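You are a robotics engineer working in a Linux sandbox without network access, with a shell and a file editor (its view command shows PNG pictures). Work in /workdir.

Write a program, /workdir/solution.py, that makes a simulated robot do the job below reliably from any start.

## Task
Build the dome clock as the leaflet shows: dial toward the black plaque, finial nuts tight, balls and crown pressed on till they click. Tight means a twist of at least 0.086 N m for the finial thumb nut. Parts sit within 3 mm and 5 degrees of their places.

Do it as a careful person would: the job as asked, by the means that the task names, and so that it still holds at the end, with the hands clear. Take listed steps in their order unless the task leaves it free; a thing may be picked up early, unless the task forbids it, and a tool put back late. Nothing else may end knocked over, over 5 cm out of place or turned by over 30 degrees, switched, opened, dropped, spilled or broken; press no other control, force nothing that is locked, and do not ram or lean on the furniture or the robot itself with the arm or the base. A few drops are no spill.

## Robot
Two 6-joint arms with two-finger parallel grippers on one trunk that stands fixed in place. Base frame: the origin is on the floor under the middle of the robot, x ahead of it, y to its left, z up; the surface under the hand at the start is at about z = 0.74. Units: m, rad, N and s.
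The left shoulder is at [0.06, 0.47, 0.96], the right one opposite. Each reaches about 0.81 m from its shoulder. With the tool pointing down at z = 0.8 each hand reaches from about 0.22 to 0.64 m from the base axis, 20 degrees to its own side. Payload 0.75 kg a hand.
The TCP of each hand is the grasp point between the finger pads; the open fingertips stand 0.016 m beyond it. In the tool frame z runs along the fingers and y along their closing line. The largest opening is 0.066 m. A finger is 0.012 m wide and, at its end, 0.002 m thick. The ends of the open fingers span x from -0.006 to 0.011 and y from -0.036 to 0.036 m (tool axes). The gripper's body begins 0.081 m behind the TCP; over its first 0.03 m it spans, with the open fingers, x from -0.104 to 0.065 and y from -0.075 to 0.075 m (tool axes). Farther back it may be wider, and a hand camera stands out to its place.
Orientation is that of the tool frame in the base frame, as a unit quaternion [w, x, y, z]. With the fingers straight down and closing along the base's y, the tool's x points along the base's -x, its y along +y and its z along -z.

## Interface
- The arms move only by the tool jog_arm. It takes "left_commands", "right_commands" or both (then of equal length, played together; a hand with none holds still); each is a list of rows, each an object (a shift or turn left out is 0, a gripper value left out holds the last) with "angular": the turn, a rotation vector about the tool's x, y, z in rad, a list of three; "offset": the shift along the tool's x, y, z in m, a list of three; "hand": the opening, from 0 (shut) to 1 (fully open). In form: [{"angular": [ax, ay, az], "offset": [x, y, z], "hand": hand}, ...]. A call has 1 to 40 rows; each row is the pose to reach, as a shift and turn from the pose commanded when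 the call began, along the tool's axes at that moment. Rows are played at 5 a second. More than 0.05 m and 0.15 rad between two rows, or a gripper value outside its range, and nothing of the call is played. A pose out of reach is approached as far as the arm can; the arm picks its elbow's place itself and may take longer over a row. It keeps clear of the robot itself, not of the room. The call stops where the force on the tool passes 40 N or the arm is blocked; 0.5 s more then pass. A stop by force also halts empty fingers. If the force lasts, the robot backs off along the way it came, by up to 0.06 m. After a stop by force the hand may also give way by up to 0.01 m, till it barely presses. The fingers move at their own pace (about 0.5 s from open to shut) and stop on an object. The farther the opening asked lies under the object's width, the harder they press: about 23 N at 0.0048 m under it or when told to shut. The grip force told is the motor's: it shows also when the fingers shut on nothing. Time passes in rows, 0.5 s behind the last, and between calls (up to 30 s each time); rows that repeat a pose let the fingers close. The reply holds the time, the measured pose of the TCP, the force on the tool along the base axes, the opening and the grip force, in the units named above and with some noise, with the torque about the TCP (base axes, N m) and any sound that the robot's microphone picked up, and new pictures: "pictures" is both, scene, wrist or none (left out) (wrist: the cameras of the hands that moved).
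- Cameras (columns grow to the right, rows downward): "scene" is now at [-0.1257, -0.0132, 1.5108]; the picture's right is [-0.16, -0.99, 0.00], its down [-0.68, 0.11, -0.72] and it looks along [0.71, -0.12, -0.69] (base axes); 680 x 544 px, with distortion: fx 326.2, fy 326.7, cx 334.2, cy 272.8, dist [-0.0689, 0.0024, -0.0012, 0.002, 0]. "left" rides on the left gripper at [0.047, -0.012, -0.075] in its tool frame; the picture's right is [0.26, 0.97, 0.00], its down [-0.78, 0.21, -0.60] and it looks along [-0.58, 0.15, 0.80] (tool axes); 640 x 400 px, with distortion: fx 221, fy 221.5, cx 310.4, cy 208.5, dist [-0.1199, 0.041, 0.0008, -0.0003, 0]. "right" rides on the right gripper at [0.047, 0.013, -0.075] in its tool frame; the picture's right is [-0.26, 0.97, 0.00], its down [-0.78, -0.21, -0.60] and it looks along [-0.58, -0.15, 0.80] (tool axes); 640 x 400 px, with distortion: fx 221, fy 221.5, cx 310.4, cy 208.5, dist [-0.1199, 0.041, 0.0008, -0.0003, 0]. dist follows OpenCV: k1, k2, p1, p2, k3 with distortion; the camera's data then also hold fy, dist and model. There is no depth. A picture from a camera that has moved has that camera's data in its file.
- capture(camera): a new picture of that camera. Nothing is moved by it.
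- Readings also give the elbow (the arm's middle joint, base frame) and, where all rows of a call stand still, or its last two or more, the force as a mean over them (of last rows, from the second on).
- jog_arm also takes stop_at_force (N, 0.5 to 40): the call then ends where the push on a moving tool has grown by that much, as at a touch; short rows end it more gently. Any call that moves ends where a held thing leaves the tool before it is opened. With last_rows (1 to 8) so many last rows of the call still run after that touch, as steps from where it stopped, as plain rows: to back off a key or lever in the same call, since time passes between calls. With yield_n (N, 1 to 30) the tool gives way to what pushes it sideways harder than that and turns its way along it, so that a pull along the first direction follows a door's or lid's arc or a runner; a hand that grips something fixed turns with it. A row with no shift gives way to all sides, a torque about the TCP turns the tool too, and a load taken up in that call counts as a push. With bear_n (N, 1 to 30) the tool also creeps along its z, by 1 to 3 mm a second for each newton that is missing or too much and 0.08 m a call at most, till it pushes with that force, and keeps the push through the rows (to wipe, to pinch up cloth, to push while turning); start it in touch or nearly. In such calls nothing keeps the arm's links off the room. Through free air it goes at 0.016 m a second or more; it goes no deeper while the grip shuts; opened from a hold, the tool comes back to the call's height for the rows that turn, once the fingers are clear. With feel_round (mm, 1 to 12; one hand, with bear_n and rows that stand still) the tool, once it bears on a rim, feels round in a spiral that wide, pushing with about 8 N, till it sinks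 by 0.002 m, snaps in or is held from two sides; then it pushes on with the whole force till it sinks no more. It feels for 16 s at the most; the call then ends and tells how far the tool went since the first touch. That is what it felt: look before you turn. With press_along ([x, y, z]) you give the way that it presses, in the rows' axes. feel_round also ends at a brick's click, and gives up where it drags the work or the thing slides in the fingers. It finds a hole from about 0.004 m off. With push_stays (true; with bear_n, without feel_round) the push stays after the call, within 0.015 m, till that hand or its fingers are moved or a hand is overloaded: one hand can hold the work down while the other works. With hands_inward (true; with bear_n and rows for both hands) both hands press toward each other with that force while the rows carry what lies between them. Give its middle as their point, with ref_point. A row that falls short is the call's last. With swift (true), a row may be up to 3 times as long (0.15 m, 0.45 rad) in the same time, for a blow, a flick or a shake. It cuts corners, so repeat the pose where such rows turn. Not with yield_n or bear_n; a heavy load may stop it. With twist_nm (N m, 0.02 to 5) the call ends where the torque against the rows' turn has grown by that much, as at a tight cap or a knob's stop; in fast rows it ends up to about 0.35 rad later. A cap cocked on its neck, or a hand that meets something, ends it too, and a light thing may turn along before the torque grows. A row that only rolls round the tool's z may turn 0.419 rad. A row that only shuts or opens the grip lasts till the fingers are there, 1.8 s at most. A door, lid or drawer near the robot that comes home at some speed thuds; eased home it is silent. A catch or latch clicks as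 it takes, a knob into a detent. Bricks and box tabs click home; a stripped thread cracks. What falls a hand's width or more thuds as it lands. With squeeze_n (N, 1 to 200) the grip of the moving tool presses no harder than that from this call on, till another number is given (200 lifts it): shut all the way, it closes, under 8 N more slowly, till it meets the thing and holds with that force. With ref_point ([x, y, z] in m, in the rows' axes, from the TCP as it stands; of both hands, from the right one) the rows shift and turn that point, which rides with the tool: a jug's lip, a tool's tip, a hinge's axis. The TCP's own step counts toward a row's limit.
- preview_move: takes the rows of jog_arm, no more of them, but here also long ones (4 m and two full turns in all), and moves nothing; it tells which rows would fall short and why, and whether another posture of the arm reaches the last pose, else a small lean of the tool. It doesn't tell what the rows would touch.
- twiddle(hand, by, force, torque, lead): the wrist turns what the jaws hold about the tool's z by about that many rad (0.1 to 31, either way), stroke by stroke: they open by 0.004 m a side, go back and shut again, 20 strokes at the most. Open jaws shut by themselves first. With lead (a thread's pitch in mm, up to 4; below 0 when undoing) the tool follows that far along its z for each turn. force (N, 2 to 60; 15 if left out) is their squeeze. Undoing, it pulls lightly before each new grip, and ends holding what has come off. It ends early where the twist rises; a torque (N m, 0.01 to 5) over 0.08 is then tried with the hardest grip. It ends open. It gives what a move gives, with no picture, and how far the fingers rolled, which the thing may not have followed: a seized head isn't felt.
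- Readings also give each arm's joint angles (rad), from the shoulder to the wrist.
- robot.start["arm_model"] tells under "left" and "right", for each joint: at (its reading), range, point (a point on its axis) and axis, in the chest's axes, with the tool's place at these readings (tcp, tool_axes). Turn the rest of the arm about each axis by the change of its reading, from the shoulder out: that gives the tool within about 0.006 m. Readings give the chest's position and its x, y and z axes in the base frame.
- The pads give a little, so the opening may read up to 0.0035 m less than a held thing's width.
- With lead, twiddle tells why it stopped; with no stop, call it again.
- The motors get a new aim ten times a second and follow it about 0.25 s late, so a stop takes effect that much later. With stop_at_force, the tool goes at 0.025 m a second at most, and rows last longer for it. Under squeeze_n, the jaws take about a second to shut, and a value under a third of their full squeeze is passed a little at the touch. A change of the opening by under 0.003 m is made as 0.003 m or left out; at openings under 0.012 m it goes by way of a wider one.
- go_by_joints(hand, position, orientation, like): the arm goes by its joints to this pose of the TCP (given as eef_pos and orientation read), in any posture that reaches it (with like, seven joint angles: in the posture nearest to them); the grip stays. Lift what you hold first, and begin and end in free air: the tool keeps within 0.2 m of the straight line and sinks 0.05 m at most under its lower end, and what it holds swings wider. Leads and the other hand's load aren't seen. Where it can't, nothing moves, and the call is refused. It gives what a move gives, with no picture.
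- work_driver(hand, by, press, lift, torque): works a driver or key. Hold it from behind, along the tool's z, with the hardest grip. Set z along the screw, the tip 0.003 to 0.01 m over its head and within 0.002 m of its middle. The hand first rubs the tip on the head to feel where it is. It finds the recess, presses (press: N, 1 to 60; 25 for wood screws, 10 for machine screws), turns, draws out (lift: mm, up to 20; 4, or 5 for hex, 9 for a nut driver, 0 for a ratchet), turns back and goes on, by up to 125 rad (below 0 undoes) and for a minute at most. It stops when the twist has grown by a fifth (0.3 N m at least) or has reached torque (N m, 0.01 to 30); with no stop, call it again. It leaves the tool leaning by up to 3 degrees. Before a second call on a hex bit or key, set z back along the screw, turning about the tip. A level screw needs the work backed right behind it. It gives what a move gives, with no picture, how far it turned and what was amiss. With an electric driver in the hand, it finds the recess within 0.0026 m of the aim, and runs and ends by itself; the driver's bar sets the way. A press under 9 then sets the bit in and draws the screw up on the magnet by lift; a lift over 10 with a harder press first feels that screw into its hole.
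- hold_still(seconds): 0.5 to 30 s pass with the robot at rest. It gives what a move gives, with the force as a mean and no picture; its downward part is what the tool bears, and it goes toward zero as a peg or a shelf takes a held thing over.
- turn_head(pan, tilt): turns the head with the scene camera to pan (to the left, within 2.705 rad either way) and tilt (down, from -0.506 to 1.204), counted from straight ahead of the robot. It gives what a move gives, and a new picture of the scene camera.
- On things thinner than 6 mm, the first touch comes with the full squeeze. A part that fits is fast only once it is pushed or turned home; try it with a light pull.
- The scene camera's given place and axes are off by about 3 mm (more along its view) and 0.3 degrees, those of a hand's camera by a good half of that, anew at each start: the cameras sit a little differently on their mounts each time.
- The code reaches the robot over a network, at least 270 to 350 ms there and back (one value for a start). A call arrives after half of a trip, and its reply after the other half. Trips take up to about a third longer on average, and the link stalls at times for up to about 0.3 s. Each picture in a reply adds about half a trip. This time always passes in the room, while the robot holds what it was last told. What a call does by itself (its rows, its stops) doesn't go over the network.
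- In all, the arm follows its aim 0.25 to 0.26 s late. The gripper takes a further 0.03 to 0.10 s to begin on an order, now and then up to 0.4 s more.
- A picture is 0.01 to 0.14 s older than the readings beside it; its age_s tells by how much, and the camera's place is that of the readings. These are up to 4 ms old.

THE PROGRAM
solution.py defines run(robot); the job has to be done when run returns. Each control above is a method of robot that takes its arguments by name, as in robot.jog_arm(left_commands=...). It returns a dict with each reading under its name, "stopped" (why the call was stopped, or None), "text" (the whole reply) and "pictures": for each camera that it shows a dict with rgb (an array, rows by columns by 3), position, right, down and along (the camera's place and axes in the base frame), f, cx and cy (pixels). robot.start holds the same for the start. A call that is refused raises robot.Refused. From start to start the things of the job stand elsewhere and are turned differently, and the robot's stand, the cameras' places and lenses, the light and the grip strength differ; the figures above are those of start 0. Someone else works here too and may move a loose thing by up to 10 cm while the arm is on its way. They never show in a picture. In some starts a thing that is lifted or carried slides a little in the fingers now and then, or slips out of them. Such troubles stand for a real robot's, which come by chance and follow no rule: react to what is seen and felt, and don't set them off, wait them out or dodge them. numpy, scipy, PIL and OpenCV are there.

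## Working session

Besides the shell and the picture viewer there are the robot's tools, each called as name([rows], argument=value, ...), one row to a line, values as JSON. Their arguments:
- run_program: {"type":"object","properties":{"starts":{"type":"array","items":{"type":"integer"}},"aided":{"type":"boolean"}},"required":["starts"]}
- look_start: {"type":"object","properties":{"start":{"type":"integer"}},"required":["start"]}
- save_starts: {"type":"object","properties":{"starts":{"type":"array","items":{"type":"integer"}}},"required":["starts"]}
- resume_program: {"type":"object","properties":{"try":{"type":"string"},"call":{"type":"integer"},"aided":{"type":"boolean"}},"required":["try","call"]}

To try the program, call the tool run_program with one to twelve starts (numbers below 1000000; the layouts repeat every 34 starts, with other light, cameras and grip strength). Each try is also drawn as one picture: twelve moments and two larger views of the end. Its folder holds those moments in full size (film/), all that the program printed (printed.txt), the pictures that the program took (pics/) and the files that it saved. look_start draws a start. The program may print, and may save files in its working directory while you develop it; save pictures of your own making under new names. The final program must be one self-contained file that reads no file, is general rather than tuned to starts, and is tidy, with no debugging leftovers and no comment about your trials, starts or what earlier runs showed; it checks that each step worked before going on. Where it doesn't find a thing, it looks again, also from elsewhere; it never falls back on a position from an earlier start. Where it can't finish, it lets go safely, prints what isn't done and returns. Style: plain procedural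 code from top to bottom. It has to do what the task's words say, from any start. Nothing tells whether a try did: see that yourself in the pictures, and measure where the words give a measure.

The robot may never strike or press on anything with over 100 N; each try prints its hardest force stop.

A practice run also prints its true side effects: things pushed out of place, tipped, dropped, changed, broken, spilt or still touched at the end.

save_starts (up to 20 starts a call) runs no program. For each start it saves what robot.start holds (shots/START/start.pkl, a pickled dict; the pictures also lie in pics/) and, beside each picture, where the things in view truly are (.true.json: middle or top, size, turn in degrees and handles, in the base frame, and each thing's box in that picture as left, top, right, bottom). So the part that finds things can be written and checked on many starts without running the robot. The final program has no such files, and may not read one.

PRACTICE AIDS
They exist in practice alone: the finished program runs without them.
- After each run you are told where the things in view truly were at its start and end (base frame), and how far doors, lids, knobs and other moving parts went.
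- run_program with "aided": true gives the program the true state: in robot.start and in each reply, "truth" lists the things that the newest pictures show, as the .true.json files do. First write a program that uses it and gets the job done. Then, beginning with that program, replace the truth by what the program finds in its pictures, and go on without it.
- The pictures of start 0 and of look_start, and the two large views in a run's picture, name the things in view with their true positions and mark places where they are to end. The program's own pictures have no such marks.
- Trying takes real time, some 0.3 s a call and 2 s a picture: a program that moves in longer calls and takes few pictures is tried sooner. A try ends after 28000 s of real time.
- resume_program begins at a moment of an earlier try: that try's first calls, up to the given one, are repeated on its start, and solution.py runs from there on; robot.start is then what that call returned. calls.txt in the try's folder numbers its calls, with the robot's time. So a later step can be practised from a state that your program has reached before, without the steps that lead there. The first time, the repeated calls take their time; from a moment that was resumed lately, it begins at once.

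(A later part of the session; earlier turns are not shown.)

```bash
cd /workdir; ls; ls src dev runs | head -120; wc -l src/*.py
```

```text
dev
pics
runs
shots
solution.py
src
start0
tmp
dev:
H.py
S.py
X.py
__pycache__
aims.py
build.py
cam.py
dl.py
dry.py
du.py
ed.py
kin.py
lg.py
modelfit.py
models.py
sfm.py
sheet.py
state12.pkl
state46.pkl
v.py

runs:
003_start12
004_start12
005_start12
005_start46
006_start12
007_start1
008_start12
009_start12
010_start12
010_start20
010_start3
011_start3
012_start12
013_start12
014_start12
015_start12
016_start46
017_start46
018_start46
019_start46
020_start46
021_start46
022_start46
023_start46
024_start46
025_start46
026_start46
027_start102
027_start103
027_start104
027_start105
027_start106
027_start107
027_start108
027_start109
027_start110
027_start111
027_start112
027_start113
028_start114
028_start116
028_start46
029_start46
030_start46
031_start148
031_start150
031_start182
032_start200
032_start201
032_start202
033_start200
034_start200
035_start204
035_start205
035_start206
035_start207
035_start208
035_start209

src:
a_geometry.py
b_arm.py
c_parts.py
d_vision.py
e_world.py
f_motion.py
g_planning.py
h_grips.py
i_finding.py
j_looking.py
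k_handling.py
l_steps.py
m_run.py
   188 src/a_geometry.py
    85 src/b_arm.py
    93 src/c_parts.py
   233 src/d_vision.py
   229 src/e_world.py
   204 src/f_motion.py
   155 src/g_planning.py
   175 src/h_grips.py
   211 src/i_finding.py
   215 src/j_looking.py
   285 src/k_handling.py
   360 src/l_steps.py
    57 src/m_run.py
  2490 total
```

```bash
cd /workdir; cat src/a_geometry.py src/b_arm.py src/c_parts.py
```

```text
"""Builds the dome clock: base, pendulum, balls, pillars, platform, nuts, movement, crown, dome."""
from itertools import product

import cv2
import numpy as np
from scipy import ndimage
from scipy.optimize import linear_sum_assignment
from scipy.spatial import ConvexHull, KDTree
from scipy.spatial.transform import Rotation

TABLE = 0.74
MM = 0.001
DEG = np.pi / 180
UP = np.array([0.0, 0.0, 1.0])
HANDS = ("left", "right")

# ---------------------------------------------------------------- poses


def rot_x(a):
    c, s = np.cos(a), np.sin(a)
    return np.array([[1, 0, 0], [0, c, -s], [0, s, c]])


def rot_y(a):
    c, s = np.cos(a), np.sin(a)
    return np.array([[c, 0, s], [0, 1, 0], [-s, 0, c]])


def rot_z(a):
    c, s = np.cos(a), np.sin(a)
    return np.array([[c, -s, 0], [s, c, 0], [0, 0, 1]])


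def rot_of(vector):
    return cv2.Rodrigues(np.array(vector, float))[0]


def vector_of(rot):
    return Rotation.from_matrix(rot).as_rotvec()


def unit(v):
    return v / np.maximum(np.linalg.norm(v, axis=-1, keepdims=True), 1e-12)


def norm(v):
    return float(np.dot(v, v)) ** 0.5


def wrap(angle, period=2 * np.pi):
    return (angle + period / 2) % period - period / 2


def rot_between(a, b):
    """The shortest turn that takes direction a to direction b."""
    axis = np.cross(a, b)
    if norm(axis) < 1e-9:
        return np.eye(3) if a @ b > 0 else rot_of(np.pi * unit(np.cross(a, [0.6, 0.48, 0.64])))
    return rot_of(unit(axis) * np.arctan2(norm(axis), a @ b))


def pose_of(position=(0, 0, 0), rot=None):
    pose = np.eye(4)
    pose[:3, 3] = position
    if rot is not None:
        pose[:3, :3] = rot
    return pose


def inverse(pose):
    return pose_of(-pose[:3, :3].T @ pose[:3, 3], pose[:3, :3].T)


def carry(pose, points):
    return np.asarray(points, float) @ pose[:3, :3].T + pose[:3, 3]


def shifted(pose, shift):
    return pose_of(pose[:3, 3] + shift, pose[:3, :3])


def twisted(pose, twist):
    """The pose shifted by twist[:3] and turned about its own origin by twist[3:], in base axes."""
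    return pose_of(pose[:3, 3] + twist[:3], rot_of(twist[3:]) @ pose[:3, :3])


def twist_between(a, b):
    return np.r_[b[:3, 3] - a[:3, 3], vector_of(b[:3, :3] @ a[:3, :3].T)]


def between(a, b, share):
    return twisted(a, twist_between(a, b) * share)


def spun(pose, angle):
    return pose @ pose_of(rot=rot_z(angle))


def levelled(pose):
    return pose_of(pose[:3, 3], rot_between(pose[:3, 2], UP) @ pose[:3, :3])


def yaw_of(pose):
    return float(np.arctan2(pose[1, 0], pose[0, 0]))


def tilt_of(pose):
    return float(np.arccos(np.clip(pose[2, 2], -1, 1)))


def gap(a, b):
    """The level distance between two poses."""
    return norm(a[:2, 3] - b[:2, 3])


# ---------------------------------------------------------------- bodies made of convex pieces (sizes in mm)


def turned_piece(profile, at=(0, 0), sides=24):
    """Corners of a convex lathe shape; the profile lists (radius, height)."""
    a = np.arange(sides) * 2 * np.pi / sides
    grow = 2 / (1 + np.cos(np.pi / sides))
    return MM * np.vstack([np.c_[at[0] + grow * r * np.cos(a), at[1] + grow * r * np.sin(a), np.full(sides, z)]
                           for r, z in profile])


def box_piece(xs, ys, zs):
    return MM * np.array([[x, y, z] for x in xs for y in ys for z in zs], float)


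def block_of(cloud):
    """A convex piece for clearance checks: its corners and the planes of its faces and of its bounding box."""
    hull = ConvexHull(cloud)
    box = np.c_[np.r_[np.eye(3), -np.eye(3)], np.r_[-cloud.max(0), cloud.min(0)]]
    planes = np.vstack([hull.equations, box])
    distinct = np.unique(np.round(planes[:, :3] * 4), axis=0, return_index=True)[1]
    return {"corners": cloud[hull.vertices], "planes": planes[distinct], "low": cloud.min(0), "high": cloud.max(0)}


def body_of(*pieces):
    """Edges of the pieces, each with the normals of its two faces."""
    ends, normals, owner, corners = [], [], [], []
    for number, cloud in enumerate(pieces):
        hull = ConvexHull(cloud)
        face = np.repeat(np.arange(len(hull.simplices)), 3)
        other = hull.neighbors.ravel()
        pair = np.stack([np.roll(hull.simplices, -1, 1).ravel(), np.roll(hull.simplices, -2, 1).ravel()], 1)
        both = np.stack([hull.equations[face, :3], hull.equations[other, :3]], 1)
        keep = (face < other) & ((both[:, 0] * both[:, 1]).sum(1) < 1 - 1e-7)
        ends.append(cloud[pair[keep]])
        normals.append(both[keep])
        owner.append(np.full(keep.sum(), number))
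        corners.append(cloud[hull.vertices])
    every = np.vstack(corners)
    middle = (every.min(0) + every.max(0)) / 2
    return {"ends": np.vstack(ends), "normals": np.vstack(normals), "owner": np.concatenate(owner),
            "corners": corners, "middle": middle, "radius": float(np.linalg.norm(every - middle, axis=1).max())}


def sight_planes(body, eye):
    """The edges that outline each piece as seen from the eye, and the planes through them and the eye."""
    facing = np.einsum("ekj,ej->ek", body["normals"], eye - body["ends"][:, 0]) > 0
    rim = facing[:, 0] != facing[:, 1]
    ends, owner = body["ends"][rim], body["owner"][rim]
    planes = unit(np.cross(ends[:, 0] - eye, ends[:, 1] - eye))
    inner = np.array([c.mean(0) for c in body["corners"]])[owner]
    planes *= -np.sign((planes * (inner - eye)).sum(1))[:, None]
    return ends, planes, owner


def angle_outside(rays, planes, owner):
    """For each ray and piece, the angle by which the ray misses the piece (below 0: it hits)."""
    return np.maximum.reduceat(rays @ planes.T, np.flatnonzero(np.diff(owner, prepend=-1)), axis=1)


def outline(body, eye, step, margin):
    """Points along the body's outline, 'step' rad apart, with the edge's direction and the way out."""
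    ends, planes, owner = sight_planes(body, eye)
    length = np.linalg.norm(unit(ends[:, 1] - eye) - unit(ends[:, 0] - eye), axis=1)
    total = np.cumsum(length)
    at = np.arange(step / 2, total[-1], step)
    edge = np.searchsorted(total, at)
    along = ends[edge, 1] - ends[edge, 0]
    points = ends[edge, 1] - along * ((total[edge] - at) / length[edge])[:, None]
    free = angle_outside(unit(points - eye) + planes[edge] * margin, planes, owner).min(1) > 0.7 * margin
    return points[free], unit(along[free]), planes[edge][free]


# ---------------------------------------------------------------- the arms' kinematics

SHOULDER = {"left": np.array([0.06, 0.47, 0.96]), "right": np.array([0.06, -0.47, 0.96])}
MIRROR = {"left": -1.0, "right": 1.0}
UPPER_ARM = np.array([0.06, 0.0, 0.3])
FOREARM = 0.3
HAND_LENGTH = 0.2
JOINT_LOW = np.array([-3.054, -1.815, 0.035, -3.054, -1.832, -3.054])
JOINT_HIGH = np.array([3.054, 1.221, 3.106, 3.054, 2.199, 3.054])
MOUNT = {"left": pose_of([0.0469, -0.0127, -0.0748], rot_of([-0.5436, -0.4188, 1.2633])),
         "right": pose_of([0.0471, 0.0121, -0.0755], rot_of([-0.4476, -0.5821, 1.7585]))}

# What calibration finds for an arm: six joint offsets, the shoulder's shift (3) and lean (2), and the
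# camera's shift and turn on its mount (6). For the scene camera: its shift and turn.
ARM_SPREAD = np.array([0.009] * 3 + [0.05] * 3 + [0.004] * 3 + [0.008] * 2 + [0.002] * 3 + [0.0035] * 3)
ERROR_SPREAD = {"left": ARM_SPREAD, "right": ARM_SPREAD, "scene": np.array([0.004] * 3 + [0.006] * 3)}
ERRORS = {name: np.zeros(len(spread)) for name, spread in ERROR_SPREAD.items()}


def links(hand, q):
    """The tool's pose, and a point and the axis of each joint."""
    s, shoulder = MIRROR[hand], SHOULDER[hand]
    waist = rot_z(s * q[0])
    upper = waist @ rot_y(q[1])
    fore = upper @ rot_y(q[2])
    rolled = fore @ rot_z(s * q[3])
    tool = rolled @ rot_y(q[4]) @ rot_z(s * q[5])
    elbow = shoulder + upper @ UPPER_ARM
    wrist = elbow + FOREARM * fore[:, 2]
    return (pose_of(wrist + HAND_LENGTH * tool[:, 2], tool),
            np.array([shoulder, shoulder, elbow, wrist, wrist, wrist]),
            np.array([s * UP, waist[:, 1], waist[:, 1], s * fore[:, 2], rolled[:, 1], s * tool[:, 2]]))


def tool_at(hand, q):
    return links(hand, q)[0]


def joints_for(hand, pose, near=None):
    """Joint angles (elbow up) for a tool pose, or None; of the two wrist postures the one nearer to 'near'."""
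    s = MIRROR[hand]
    w = pose[:3, 3] - HAND_LENGTH * pose[:3, 2] - SHOULDER[hand]
    upper = norm(UPPER_ARM)
    cosine = (w @ w - upper ** 2 - FOREARM ** 2) / (2 * upper * FOREARM)
    if abs(cosine) > 1:
        return None
    bend, crook, heading = np.arccos(cosine), np.arctan2(UPPER_ARM[0], UPPER_ARM[2]), np.arctan2(w[1], w[0])
    lift = np.arctan2(np.hypot(w[0], w[1]), w[2]) - np.arctan2(FOREARM * np.sin(bend), upper + FOREARM * cosine) - crook
    m = (rot_z(heading) @ rot_y(lift + bend + crook)).T @ pose[:3, :3]
    q = np.array([s * heading, lift, bend + crook, s * np.arctan2(m[1, 2], m[0, 2]),
                  np.arccos(np.clip(m[2, 2], -1, 1)), s * np.arctan2(m[2, 1], -m[2, 0])])
    flipped = np.r_[q[:3], wrap(q[3] + np.pi), -q[4], wrap(q[5] + np.pi)]
    roll = 0.0 if near is None else near[3]
    return q if abs(q[3] - roll) <= abs(flipped[3] - roll) else flipped


def read_joints(reply, hand):
    return np.array(reply[hand + "_joint angles"])[[0, 1, 3, 4, 5, 6]]


def read_pose(reply, hand):
    w, x, y, z = reply[hand + "_orientation"]
    return pose_of(reply[hand + "_eef_pos"], Rotation.from_quat([x, y, z, w]).as_matrix())


def shoulder_error(hand):
    shoulder = pose_of(SHOULDER[hand])
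    return twisted(shoulder, np.r_[ERRORS[hand][6:11], 0]) @ inverse(shoulder)


def true_tool(hand, q):
    """Where the tool truly is when the joints read q."""
    return shoulder_error(hand) @ tool_at(hand, q + ERRORS[hand][:6])


def true_pose(hand, q, read):
    """The same, with the finer digits of the pose that was read."""
    return true_tool(hand, q) @ inverse(tool_at(hand, q)) @ read


def true_joints(hand, pose, near=None):
    """The joint readings at which the tool truly has that pose, or None."""
    q = joints_for(hand, inverse(shoulder_error(hand)) @ pose, near)
    return None if q is None else q - ERRORS[hand][:6]


# ---------------------------------------------------------------- the parts (origin: the middle of the underside)

ROD = 49.0
ROD_TOP = 113.0
DECK = 27.7
SOCKET_TOP = 39.5
PIN_CIRCLE = 25.0


def finger_pieces(side):
    tip = [[x, side * y, 16] for x in (0, 9.5) for y in (-0.5, 2.5)]
    root = [[x, side * y, z] for x, z in ((-22, -56), (15, -42)) for y in (6, 27)]
    bulge = [[x, side * y, z] for x, z in ((16, -38), (28, -47), (28, -57), (22, -62), (-20, -62)) for y in (6.5, 27.5)]
    return [MM * np.array(tip + root, float), MM * np.array(bulge, float),
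            box_piece((-14, 19), (side * 7, side * 27), (-82, -58))]


def pendulum_pieces():
    pieces = [turned_piece([(3.6, 0), (3.6, 14)], sides=12), turned_piece([(8, 14), (8, 19), (3.2, 22.5)], sides=16),
              turned_piece([(3.1, 22), (3.1, 46)], sides=12), turned_piece([(5.5, 46), (5.5, 64)], sides=16)]
    arm = [box_piece((0, PIN_CIRCLE), (-3.3, 3.3), (14.3, 17.3)), turned_piece([(6, 14), (6, 17.3)], (PIN_CIRCLE, 0), 16),
           turned_piece([(1.9, 17), (1.9, 24)], (PIN_CIRCLE, 0), 8)]
    return pieces + [piece @ rot_z((45 + 90 * k) * DEG).T for k in range(4) for piece in arm]


def pair_of_pins(radius, low, high, spacing):
    return [turned_piece([(radius, low), (radius, high)], (side * spacing, 0), 12) for side in (-1, 1)]


def skin_of(pieces):
    """Points all over the pieces' faces, closer together on small pieces."""
    clouds = []
    for cloud in pieces:
        spacing = np.clip(np.ptp(cloud, axis=0).min() / 8, 0.002, 0.007)
        spacing = max(spacing, np.sort(np.ptp(cloud, axis=0))[1] / 30)
        points = []
        for triangle in cloud[ConvexHull(cloud).simplices]:
            count = int(np.linalg.norm(triangle - np.roll(triangle, 1, 0), axis=1).max() / spacing) + 1
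            a, b = np.triu_indices(count + 1)
            points.append(np.c_[a, b - a, count - b] / count @ triangle)
        points = np.vstack(points)
        clouds.append(points[np.unique(np.round(points / spacing), axis=0, return_index=True)[1]])
    return np.vstack(clouds)


def kind_of(features, hidden=(), turns=0):
    """A kind of thing: the bodies whose edges show (with their colour), further solid pieces, and its symmetry."""
    pieces = [piece for body, _ in features for piece in body] + list(hidden)
    return {"features": [(body_of(*body), stuff) for body, stuff in features], "solid": body_of(*pieces),
            "skin": skin_of(pieces), "hull": block_of(np.vstack(pieces)), "turns": turns}


DISC = [turned_piece([(77, 0), (77, 12.5), (72, 19.5)], sides=64), turned_piece([(62, 19), (62, 25), (60, DECK)], sides=64)]
PLAQUE = box_piece((-19.5, 19.5), (-78.7, -74), (2, 13))
DIAL = turned_piece([(31, 14), (31, 18.4)], sides=48) @ rot_x(90 * DEG).T + [0, 0, 35.5 * MM]
KINDS = {
    "base": kind_of([(DISC, "brass"), (pair_of_pins(2, ROD_TOP - 14, ROD_TOP, ROD), "pale")],
                    [PLAQUE, turned_piece([(8.7, DECK), (8.7, SOCKET_TOP)])] + pair_of_pins(2, DECK, ROD_TOP, ROD), turns=1),
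    "pendulum": kind_of([(pendulum_pieces(), "brass")], turns=4),
    "ball": kind_of([([turned_piece([(10.3 * np.cos(a), 8.4 + 10.3 * np.sin(a)) for a in np.linspace(-0.95, 1.45, 12)])],
                      "brass")]),
    "pillar": kind_of([([turned_piece([(6.7, 0), (6.7, 70)]), turned_piece([(8.5, 0), (8.5, 4.5)]),
                         turned_piece([(8.5, 65.5), (8.5, 70)])], "brass")]),
    "platform": kind_of([([box_piece((-58, 58), (-14.3, 14.3), (0, 3))], "brass"), (pair_of_pins(2.5, 3, 13, 14), "pale")],
                        turns=2),
    "nut": kind_of([([turned_piece([(8, 0), (8, 13.5), (4, 16.3)]),
                      turned_piece([(4, 16.3), (5.2, 19.3), (5.2, 20.6), (1, 28)], sides=16)], "brass")]),
    "movement": kind_of([([box_piece((-24, 24), (-14, 14), (0, 60.5)), DIAL, turned_piece([(7.2, 60), (7.2, 72)])], "works")],
                        turns=1),
    "crown": kind_of([([turned_piece([(2.5, 0), (2.5, 9)], sides=12), turned_piece([(5.6, 8.6), (5.6, 9.6), (3.8, 11.4)], sides=16),
                        turned_piece([(3.8, 11.4), (8.4, 15.3), (8.4, 24.7), (2.3, 26.8)]),
                        turned_piece([(2.3, 26.8), (2.9, 30.5), (0.4, 34)], sides=12)], "brass")]),
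    "dome": kind_of([([turned_piece([(12, 209), (12, 220), (10, 222)]), turned_piece([(6.5, 201), (6.5, 209)]),
                       turned_piece([(14, 198), (14, 199.5), (7, 203)])], "brass")],
                    [turned_piece([(67, 0)] + [(67 * np.cos(a), 132 + 67 * np.sin(a)) for a in np.linspace(0, 1.4, 7)])]),
    "board": kind_of([([box_piece((-115, 115), (-85, 85), (0, 8))], "wood")],
                     [box_piece((x - 4, x + 4), (33, 82), (8, 20)) for x in (-85, -15)]
                     + [turned_piece([(2, 8), (2, 15)], (x, -60), 8) for x in (-85, -28, 28)]
                     + [turned_piece([(11, 8), (11, 22)], (59, 33), 12)], turns=1),
    "block": kind_of([([box_piece((-25, 25), (-25, 25), (0, 18.6))], "wood")], turns=4),
}
FIXTURES = ("board", "block")
FINGER = {side: body_of(*finger_pieces(side)) for side in (-1, 1)}
PALM = [block_of(box_piece((-34, 30), (-76, 76), (-112, -81))), block_of(box_piece((0, 66), (-38, 38), (-125, -69))),
        block_of(box_piece((-105, 0), (-45, 45), (-165, -81))), block_of(box_piece((-45, 45), (-55, 55), (-230, -110)))]
HAND_BOX = box_piece((-105, 66), (-76, 76), (-230, 16))
FINGER_BLOCKS = {side: [block_of(piece) for piece in finger_pieces(side)] for side in (-1, 1)}


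def outer_body(kind):
    return KINDS[kind]["features"][0][0]
```

```bash
cd /workdir; cat src/d_vision.py src/e_world.py
```

```text
# ---------------------------------------------------------------- pictures

COLOUR_GAIN = {camera: np.ones(3, np.float32) for camera in ERRORS}


def view_of(reply, camera):
    """A picture with its camera's data and the colour maps that the fits work on."""
    picture = reply["pictures"][camera]
    u, _, vt = np.linalg.svd(np.array([picture["right"], picture["down"], picture["along"]], float).T)
    view = {"camera": camera, "read": pose_of(picture["position"], u @ vt), "dist": np.array(picture["dist"], float),
            "focal": np.array([picture["f"], picture["fy"]]), "centre": np.array([picture["cx"], picture["cy"]])}
    rgb = picture["rgb"].astype(np.float32)
    view["covered"] = np.zeros(rgb.shape[:2], np.uint8)
    if camera != "scene":
        view["joints"] = read_joints(reply, camera)
        view["read"] = pose_of(reply[camera + "_eef_pos"], u @ vt @ MOUNT[camera][:3, :3].T)
        view["opening"] = reply[camera + "_gripper_width"]
    locate(view)
    add_colour_maps(view, rgb)
    return view


def camera_pose(view):
    camera = view["camera"]
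    if camera == "scene":
        return twisted(view["read"], ERRORS["scene"])
    return true_pose(camera, view["joints"], view["read"]) @ twisted(MOUNT[camera], ERRORS[camera][11:])


def locate(view):
    """Sets the view's camera pose, and what the fingers hide, by the present calibration."""
    view["pose"] = camera_pose(view)
    if view["camera"] != "scene":
        view["tool"] = true_pose(view["camera"], view["joints"], view["read"])
        fingers = np.zeros_like(view["covered"])
        for side in (-1, 1):
            paint(view, FINGER[side], view["tool"] @ pose_of([0, side * view["opening"] / 2, 0]), fingers)
        view["covered"] = cv2.dilate(fingers, np.ones((7, 7), np.uint8))


def add_colour_maps(view, rgb):
    """Balances the colours on the green table top, then tells brass, wood and table apart."""
    soft = cv2.GaussianBlur(rgb, (0, 0), 0.7)
    red, green, blue = soft[::4, ::4].transpose(2, 0, 1)
    felt = (green > 1.1 * red) & (green > 1.03 * blue) & (blue > 0.6 * green) & (green > 35)
    if felt.mean() > 0.08:
        gain = np.array([0.8, 1.0, 0.79]) / np.median(soft[::4, ::4][felt] / green[felt][:, None], axis=0)
        COLOUR_GAIN[view["camera"]] = np.clip(gain, 0.8, 1.25).astype(np.float32)
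    red, green, blue = (soft * COLOUR_GAIN[view["camera"]]).transpose(2, 0, 1)
    top = np.maximum(red, green)
    blueness = (blue + 3) / (top + 3)
    view["rgb"] = rgb * COLOUR_GAIN[view["camera"]]
    view["table"] = ((green > 1.1 * red) & (blueness > 0.62) & (blueness < 0.95)).astype(np.float32)
    view["wood"] = ((red > 1.18 * green) & (blueness > 0.42) & (blueness < 0.68) & (red > 45)).astype(np.float32)
    span = int(np.clip(0.017 * view["focal"][0] / (view["pose"][2, 3] - TABLE), 6, 40))
    woody = cv2.dilate((cv2.blur(view["wood"], (span, span)) > 0.85).astype(np.uint8), np.ones((2 * span + 3,) * 2, np.uint8))
    deep = np.clip((0.50 - blueness) / 0.1, 0, 1) * (top > 22)
    glint = (green > 150) & (red < 1.2 * green) & (red > green) & (green - blue > 50)
    warm = np.clip((red / (green + 1) - 0.96) / 0.1, 0, 1) * (blueness < 0.7) * (top > 35) * (woody == 0)
    view["brass"] = np.maximum(np.maximum(deep, warm), glint).astype(np.float32)
    white = (red > 0.95 * green) & (blueness > 0.68) & (top > 70)
    view["works"] = cv2.morphologyEx(np.maximum(view["brass"], white), cv2.MORPH_CLOSE, np.ones((3, 3)))


def pixels_of(view, points):
    """Where points of the base frame fall in the picture."""
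    local = carry(inverse(view["pose"]), points)
    depth = np.maximum(local[..., 2], 0.3 * np.hypot(local[..., 0], local[..., 1]) + 1e-6)
    x, y = local[..., 0] / depth, local[..., 1] / depth
    k1, k2, p1, p2, k3 = view["dist"]
    r2 = x * x + y * y
    capped = np.minimum(r2, 3.5)
    scale = 1 + capped * (k1 + capped * (k2 + capped * k3))
    return view["centre"] + view["focal"] * np.stack([x * scale + 2 * p1 * x * y + p2 * (r2 + 2 * x * x),
                                                      y * scale + p1 * (r2 + 2 * y * y) + 2 * p2 * x * y], -1)


def rays_of(view, pixels):
    """The directions in the base frame that pixels look along."""
    seen = (np.asarray(pixels, float) - view["centre"]) / view["focal"]
    k1, k2, p1, p2, k3 = view["dist"]
    x, y = seen[..., 0], seen[..., 1]
    for _ in range(12):
        r2 = x * x + y * y
        scale = 1 + r2 * (k1 + r2 * (k2 + r2 * k3))
        x, y = ((seen[..., 0] - 2 * p1 * x * y - p2 * (r2 + 2 * x * x)) / scale,
                (seen[..., 1] - p1 * (r2 + 2 * y * y) - 2 * p2 * x * y) / scale)
    return unit(np.stack([x, y, np.ones_like(x)], -1) @ view["pose"][:3, :3].T)


def points_at_height(view, pixels, height):
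    rays, eye = rays_of(view, pixels), view["pose"][:3, 3]
    return eye + rays * ((height - eye[2]) / np.minimum(rays[..., 2], -0.02))[..., None]


def paint(view, body, pose, canvas, origin=(0, 0), zoom=1):
    """Fills the body's silhouette into the canvas, whose top left pixel is the picture's pixel 'origin'."""
    ends, _, owner = sight_planes(body, carry(inverse(pose), view["pose"][:3, 3]))
    share = np.linspace(0, 1, 2 if body["radius"] < 0.04 else 6)[:, None]
    points = ends[:, None, 0] * (1 - share) + ends[:, None, 1] * share
    pixels = np.clip((pixels_of(view, carry(pose, points)) - origin + 0.5) * zoom - 0.5, -4000, 4000)
    for number in np.unique(owner):
        ring = pixels[owner == number].reshape(-1, 2)
        offsets = ring - ring.mean(0)
        ring = ring[np.argsort(np.arctan2(offsets[:, 1], offsets[:, 0]))]
        cv2.fillPoly(canvas, [np.round(ring * 16).astype(np.int32)], 1, shift=4)
    return canvas


def sample(image, pixels):
    pixels = np.asarray(pixels, np.float32)
    return cv2.remap(image, pixels[..., 0], pixels[..., 1], cv2.INTER_LINEAR, borderMode=cv2.BORDER_REPLICATE)


def in_picture(view, pixels, border=3):
    return ((pixels >= border) & (pixels <= np.array(view["covered"].shape[::-1]) - 1 - border)).all(-1)


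def in_sight(view, pixels, border=3):
    rows, columns = view["covered"].shape
    x, y = np.round(pixels[..., 0]).astype(int), np.round(pixels[..., 1]).astype(int)
    return in_picture(view, pixels, border) & (view["covered"][np.clip(y, 0, rows - 1), np.clip(x, 0, columns - 1)] == 0)


# ---------------------------------------------------------------- fitting a body to the edges in a picture


def edge_offsets(view, pixels, normals, stuff, reach):
    """How far out along the normals the picture's edge lies (pixels), and where one was found at all."""
    steps = np.arange(-reach - 3, reach + 3.01, 0.5)
    line = pixels[:, None] + normals[:, None] * steps[:, None]
    rgb = sample(view["rgb"], line)
    red, green = rgb[..., 0], rgb[..., 1]
    change = rgb[:, :-2] - rgb[:, 2:]
    if stuff in ("brass", "wood", "works"):
        share = ndimage.uniform_filter1d(sample(view[stuff], line), 3, axis=1)
        jump = share[:, 2:-10] - share[:, 10:-2]
        fall = change @ np.float32([1, -1, 0] if stuff == "wood" else [0.22, 0, -1])
        if stuff != "wood":
            fall = np.where(green[:, :-2] + red[:, :-2] > 1.5 * (green[:, 2:] + red[:, 2:]), np.abs(fall), fall)
        fall = fall[:, 4:-4]
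        score = (jump > 0.45) * fall[:, 1:-1] / (fall.max(1, keepdims=True).clip(4, None))
        least = 3.0
    else:
        fall = {"any": np.linalg.norm(change, axis=2) / 1.5, "dark": -change.mean(2), "pale": change[..., 2]}[stuff][:, 4:-4]
        score = np.sqrt(np.clip(fall[:, 1:-1] / fall.max(1, keepdims=True).clip(3, None), 0, 1))
        least = 3.5 if stuff == "any" else 2.0
    peak = (fall[:, 1:-1] >= fall[:, :-2]) & (fall[:, 1:-1] >= fall[:, 2:]) & (fall[:, 1:-1] > least)
    score = peak * np.minimum(score, 0.7) * (1 - 0.6 * np.abs(steps[6:-6]) / reach)
    best, rows = score.argmax(1), np.arange(len(pixels))
    before, here, after = fall[rows, best], fall[rows, best + 1], fall[rows, best + 2]
    offsets = steps[6:-6][best] + 0.25 * (after - before) / np.maximum(2 * here - before - after, 1e-3)
    found = (score[rows, best] > 0.1) & in_sight(view, pixels + normals * np.clip(offsets, -reach, reach)[:, None])
    return np.where(found, offsets, 0.0), found


def edge_terms(view, body, pose, stuff, reach):
    """Misfits along the outline (pixels), their slopes by a twist of the pose, and the count of points in sight."""
    eye = carry(inverse(pose), view["pose"][:3, 3])
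    pixel = 1 / view["focal"][0]
    size = body["radius"] / max(norm(body["middle"] - eye), 0.02) / pixel
    points, along, outward = outline(body, eye, np.clip(size / 25, 1.0, 3.0) * pixel, 1.2 * pixel)
    points, along, outward = carry(pose, points), along @ pose[:3, :3].T, outward @ pose[:3, :3].T
    pixels = pixels_of(view, points)
    seen = in_sight(view, pixels)
    if not seen.any():
        return np.zeros(0), np.zeros((0, 6)), 0, np.zeros((0, 2))
    points, along, outward, pixels = points[seen], along[seen], outward[seen], pixels[seen]
    slope = (pixels_of(view, points[:, None] + 1e-5 * np.eye(3)) - pixels[:, None]) / 1e-5
    tangent = unit(np.einsum("nk,nkj->nj", along, slope))
    normals = np.c_[tangent[:, 1], -tangent[:, 0]]
    normals *= np.sign((normals * np.einsum("nk,nkj->nj", outward, slope)).sum(1))[:, None]
    offsets, found = edge_offsets(view, pixels, normals, stuff, reach)
    push = np.einsum("nkj,nj->nk", slope, normals)
    slopes = np.c_[push, np.cross(points - pose[:3, 3], push)]
    return offsets[found], slopes[found], len(points), (pixels + normals * offsets[:, None])[found]


def edge_weights(misfits, reach):
    """Weights that discount stray edges; neighbouring points share their errors, hence the wide spread."""
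    return 1 / (1 + (misfits / max(0.6, reach / 4)) ** 2) ** 2 / max(0.7, reach / 3) ** 2


def fit(view, features, pose, spread, reaches=(6, 4, 3, 2, 2)):
    """The pose that suits the picture's edges best, starting from one that is good to 'spread' (or that covariance).

    Also tells the share of the visible outline that lies on edges, the count of such points, and the
    information and pull that the edges alone put on a twist of the pose. Blur and gloss make outlines
    look a little fatter or thinner, so that is fitted along as a seventh unknown.
    """
    first, prior = pose, np.zeros((7, 7))
    prior[:6, :6] = np.diag(1 / np.maximum(spread, 1e-6) ** 2) if np.ndim(spread) == 1 else np.linalg.inv(spread)
    prior[6, 6] = 1 / 0.35 ** 2
    for reach in reaches:
        terms = [edge_terms(view, body, pose, stuff, reach) for body, stuff in features]
        misfits, slopes = np.concatenate([t[0] for t in terms]), np.vstack([t[1] for t in terms])
        slopes = np.c_[slopes, np.ones(len(slopes))]
        step, drift = np.zeros(7), np.r_[twist_between(first, pose), 0]
        for soften in (2, 1, 1):
            weighted = slopes.T * edge_weights(misfits - slopes @ step, reach * soften) * min(1, 120 / max(len(misfits), 1))
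            step = np.linalg.solve(weighted @ slopes + prior, weighted @ misfits - prior @ drift)
        pose = twisted(pose, step[:6])
    good = int((np.abs(misfits - slopes @ step) < 1.0).sum())
    whole, pull = weighted @ slopes, weighted @ (misfits - slopes[:, :6] @ step[:6])
    by_swell = whole[:6, 6] / (whole[6, 6] + prior[6, 6])
    return {"pose": pose, "share": good / max(sum(t[2] for t in terms), 1), "count": good,
            "information": whole[:6, :6] - np.outer(by_swell, whole[6, :6]), "pull": pull[:6] - by_swell * pull[6]}


def match(view, body, stuff, pose, within):
    """Shifts the body level by up to 'within' (m) to where its silhouette best covers the stuff: score and pose."""
    middle = carry(pose, body["middle"])
    centre = pixels_of(view, middle)
    scale = np.linalg.norm(pixels_of(view, middle + 1e-3 * np.eye(3)) - centre, axis=1).max() / 1e-3
    if not in_picture(view, centre, -0.4 * body["radius"] * scale):
        return -1.0, pose
    zoom = min(1.0, 24 / (body["radius"] * scale))
    half, slack = int(1.5 * body["radius"] * scale * zoom) + 4, int(within * scale * zoom) + 1
    origin = centre - half / zoom + 0.5 / zoom - 0.5
    inner = paint(view, body, pose, np.zeros((2 * half, 2 * half), np.uint8), origin, zoom)
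    width = 2 * int(np.clip(0.25 * body["radius"] * scale * zoom, 2, 6)) + 1
    ring = cv2.dilate(inner, cv2.getStructuringElement(cv2.MORPH_ELLIPSE, (width, width))) - inner
    steps = (np.arange(2 * (half + slack)) - slack + 0.5) / zoom - 0.5
    pixels = origin + np.stack(np.meshgrid(steps, steps), -1)
    visible = in_sight(view, pixels, 0).astype(np.float32)
    shown = sample(view[stuff], pixels) * visible
    hit, area, spill, rim = [cv2.matchTemplate(image, shape.astype(np.float32), cv2.TM_CCORR)
                             for shape in (inner, ring) for image in (shown, visible)]
    score = hit / np.maximum(area, 0.55 * inner.sum() + 1) - spill / np.maximum(rim, 0.3 * ring.sum() + 1)
    row, column = np.unravel_index(score.argmax(), score.shape)
    moved = points_at_height(view, centre + (np.array([column, row]) - slack) / zoom, middle[2])
    return float(score.max()), shifted(pose, moved - middle)


# ---------------------------------------------------------------- what is where, and the calibration

# Things by name. Each is "loose" on the table, "built" onto a host, "watched" (built, and measured anew), or in a hand.
THINGS = {}
LOST = {}  # where the things that are missing were last
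STAYS = []  # each time a thing rested somewhere: its pose, the guess before, and its sightings
DOUBT = {"errors": None}
VIEW_NOISE = np.diag([0.00025] * 3 + [0.001] * 3) ** 2


def kind_named(name):
    return name.split()[0]


def doubt_of(shift, turn=0.002, tilt=0.002, height=0.0003):
    return np.array([shift, shift, height, tilt, tilt, turn])


def put(name, pose, spread):
    """Notes that a thing has come to rest at about this pose."""
    stay = {"pose": pose, "guess": pose, "prior": np.diag(1 / np.square(spread)), "sightings": []}
    STAYS.append(stay)
    thing = THINGS.setdefault(name, {"name": name, "kind": kind_named(name)})
    thing.update(stay=stay, where="loose", features=KINDS[thing["kind"]]["features"])
    return thing


def lose(thing):
    """Notes that a thing is no longer where it was; what has left a hand is taken to lie below it."""
    if thing["name"] in THINGS:
        pose = place_of(thing)
        LOST[thing["name"]] = pose if thing["where"] == "loose" else pose_of([*pose[:2, 3], TABLE])
        del THINGS[thing["name"]]


def put_disc(pose, shift):
    """Notes that the base has moved, and that only its round disc can be fitted till its turn is found again."""
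    put("base", pose, doubt_of(shift))["features"] = KINDS["base"]["features"][:1]


def turn_known():
    return len(THINGS["base"]["features"]) > 1


def place_of(thing):
    if thing["where"] in HANDS:
        return tool_now(thing["where"]) @ thing["in_hand"]
    if thing["where"] == "built":
        return place_of(THINGS[thing["host"]]) @ thing["mount"]
    return thing["stay"]["pose"]


def middle_of(thing):
    return carry(place_of(thing), outer_body(thing["kind"])["middle"])


def fasten(thing, host, pose):
    thing.update(where="built", host=host, mount=inverse(place_of(THINGS[host])) @ pose)


def riders(name):
    return [thing for thing in THINGS.values() if thing["where"] == "built" and thing["host"] == name]


def watch(name, spread):
    """Starts to measure the base, or a part on it with what that carries, anew."""
    thing = put(name, place_of(THINGS[name]), spread)
    if name != "base":
        pieces = [carry(rider["mount"], piece) for rider in riders(name) for piece in outer_body(rider["kind"])["corners"]]
        body = body_of(*outer_body(thing["kind"])["corners"], *pieces)
        thing.update(where="watched", features=[(body, "any")] + thing["features"][1:])
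    return thing


def error_slopes(view, point):
    """How a pose at this point, fixed to the view's camera, moves with each of the calibration's unknowns."""
    camera, eye = view["camera"], camera_pose(view)[:3, 3]

    def turns(axes, origins):
        return np.c_[np.cross(axes, point - origins), axes]

    def shifts(axes):
        return np.c_[axes, np.zeros((3, 3))]

    if camera == "scene":
        rows, first = [shifts(np.eye(3)), turns(np.eye(3), eye)], 2 * len(ARM_SPREAD)
    else:
        tool, origins, axes = links(camera, view["joints"] + ERRORS[camera][:6])
        rows = [turns(axes, origins), shifts(np.eye(3)), turns(np.eye(3)[:2], SHOULDER[camera]),
                shifts(tool[:3, :3].T), turns(tool[:3, :3].T, eye)]
        first = HANDS.index(camera) * len(ARM_SPREAD)
    rows = np.vstack(rows)
    slopes = np.zeros((6, 2 * len(ARM_SPREAD) + 6))
    slopes[:, first:first + len(rows)] = rows.T
    return slopes


def add_sighting(thing, view, found):
    soften = np.linalg.inv(np.eye(6) + found["information"] @ VIEW_NOISE * (9 if view["camera"] == "scene" else 1))
    sighting = {key: view.get(key) for key in ("camera", "joints", "read")}
    sighting.update(relative=inverse(view["pose"]) @ found["pose"], information=soften @ found["information"],
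                    pull=soften @ found["pull"])
    thing["stay"]["sightings"].append(sighting)


def stay_terms(stay):
    """The normal equations of a stay's sightings; the unknowns are a twist of its pose, then the calibration."""
    count = 6 + 2 * len(ARM_SPREAD) + 6
    normal, pull = np.zeros((count, count)), np.zeros(count)
    normal[:6, :6], pull[:6] = stay["prior"], stay["prior"] @ twist_between(stay["pose"], stay["guess"])
    for sighting in stay["sightings"]:
        seen = camera_pose(sighting) @ sighting["relative"]
        off = twist_between(seen, stay["pose"])
        slopes = np.c_[np.eye(6), -error_slopes(sighting, seen[:3, 3])]
        strain = sighting["pull"] - sighting["information"] @ off
        weight = 1.0
        if sighting.get("tried"):
            weight = 1 / (1 + strain @ np.linalg.solve(sighting["information"] + np.diag([1e4] * 3 + [10] * 3), strain) / 30)
        sighting["tried"] = True
        normal += weight * slopes.T @ sighting["information"] @ slopes
        pull += weight * slopes.T @ strain
    return normal, pull


def calibrate(rounds=2):
    """Fits the arms' and cameras' errors and all resting poses to all sightings so far."""
    spread = np.concatenate(list(ERROR_SPREAD.values()))
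    current = [thing["stay"] for thing in THINGS.values()]
    STAYS[:] = [stay for stay in STAYS if len(stay["sightings"]) > 1 or any(stay is other for other in current)]
    for _ in range(rounds):
        errors = np.concatenate(list(ERRORS.values()))
        normal, pull = np.diag(1 / spread ** 2), -errors / spread ** 2
        for stay in STAYS:
            own, own_pull = stay_terms(stay)
            stay["doubt"] = np.linalg.inv(own[:6, :6])
            stay["follows"], stay["step"] = -stay["doubt"] @ own[:6, 6:], stay["doubt"] @ own_pull[:6]
            normal += own[6:, 6:] + own[6:, :6] @ stay["follows"]
            pull += own_pull[6:] - own[6:, :6] @ stay["step"]
        DOUBT["errors"] = np.linalg.inv(normal)
        step = DOUBT["errors"] @ pull
        for name, part in zip(ERRORS, np.split(errors + step, [len(ARM_SPREAD), 2 * len(ARM_SPREAD)])):
            ERRORS[name] = part
        for stay in STAYS:
            stay["pose"] = twisted(stay["pose"], stay["step"] + stay["follows"] @ step)


def doubt_in_view(thing, view):
    """The covariance of the thing's pose as this view's camera would see it."""
    stay = thing["stay"]
    if "doubt" not in stay:
        calibrate(1)
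    slopes = stay["follows"] - error_slopes(view, stay["pose"][:3, 3])
    return stay["doubt"] + slopes @ DOUBT["errors"] @ slopes.T + 4 * VIEW_NOISE


def without_others(view, name=None):
    """The view with the other brass things counted as covered; for a part on the base, only what the hands hold."""
    others, watched = np.zeros_like(view["covered"]), name in THINGS and THINGS[name]["where"] == "watched"
    for thing in THINGS.values():
        if thing["name"] != name and thing["kind"] not in FIXTURES and (thing["where"] in HANDS or not watched):
            body, pose = outer_body(thing["kind"]), place_of(thing)
            if thing["where"] == view["camera"]:
                pose = view["tool"] @ thing["in_hand"]
            middle = carry(inverse(view["pose"]) @ pose, body["middle"])
            if middle[2] > 0.3 * norm(middle):
                paint(view, body, pose, others)
    return dict(view, covered=view["covered"] | cv2.dilate(others, np.ones((5, 5), np.uint8)))


def pixel_doubt(view, point, covariance):
    """How many pixels a point with this covariance may be off."""
    slope = (pixels_of(view, point + 1e-4 * np.eye(3)) - pixels_of(view, point)) / 1e-4
    return float(np.sqrt(np.linalg.eigvalsh(slope.T @ covariance @ slope)[-1]))


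def measure(thing, view):
    """Fits a resting thing in the view, by its silhouette first where its place is in doubt. None if it doesn't show well."""
    pose, (body, stuff) = thing["stay"]["pose"], thing["features"][0]
    middle = carry(inverse(view["pose"]) @ pose, body["middle"])
    if middle[2] < 0.45 * norm(middle):
        return None
    covariance, view = doubt_in_view(thing, view), without_others(view, thing["name"])
    doubt = pixel_doubt(view, pose[:3, 3], covariance[:3, :3])
    if doubt > 1.5 and stuff != "any":
        score, pose = match(view, body, stuff, pose, 3 * np.sqrt(np.trace(covariance[:3, :3])))
        if score < 0.45:
            return None
    size = body["radius"] / norm(middle) * view["focal"][0]
    reaches = [reach for reach in (12, 8, 5, 3) if reach < max(3.5, min(size / 3.5, 3 * doubt + 3))]
    found = fit(view, thing["features"], pose, covariance, reaches + [2, 2])
    return found if found["share"] > (0.6 if stuff == "any" else 0.45) and found["count"] >= 12 else None


def notice(view, names=None):
    """Adds a sighting for each resting thing that shows where it is expected, the large ones first."""
    seen = []
    locate(view)
    for thing in sorted(THINGS.values(), key=lambda thing: -outer_body(thing["kind"])["radius"]):
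        if thing["where"] in ("loose", "watched") and (names is None or thing["name"] in names):
            found = measure(thing, view)
            if found:
                add_sighting(thing, view, found)
                seen.append(thing["name"])
                if len(seen) == 1 and norm(twist_between(thing["stay"]["pose"], found["pose"])[:3]) > 0.002:
                    calibrate()
                    locate(view)
    calibrate()
    locate(view)
    return seen


def votes(views, points, stuff="brass"):
    """For each point, how many of the views show the stuff there, and how many show the point at all."""
    shown = seen = 0
    for view in views:
        pixels = pixels_of(view, points)
        sight = in_sight(view, pixels)
        shown, seen = shown + sample(view[stuff], pixels) * sight, seen + sight
    return shown, seen


def gone(thing, view):
    """True if the view has a clear sight of the thing's place, and hardly any of it is there."""
    body, stuff = thing["features"][0]
    points = carry(place_of(thing), np.vstack([(corners + corners.mean(0)) / 2 for corners in body["corners"]]))
    shown, seen = votes([without_others(view, thing["name"])], points[None], stuff)
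    return seen.mean() > 0.8 and shown.sum() < 0.15 * seen.sum()
```

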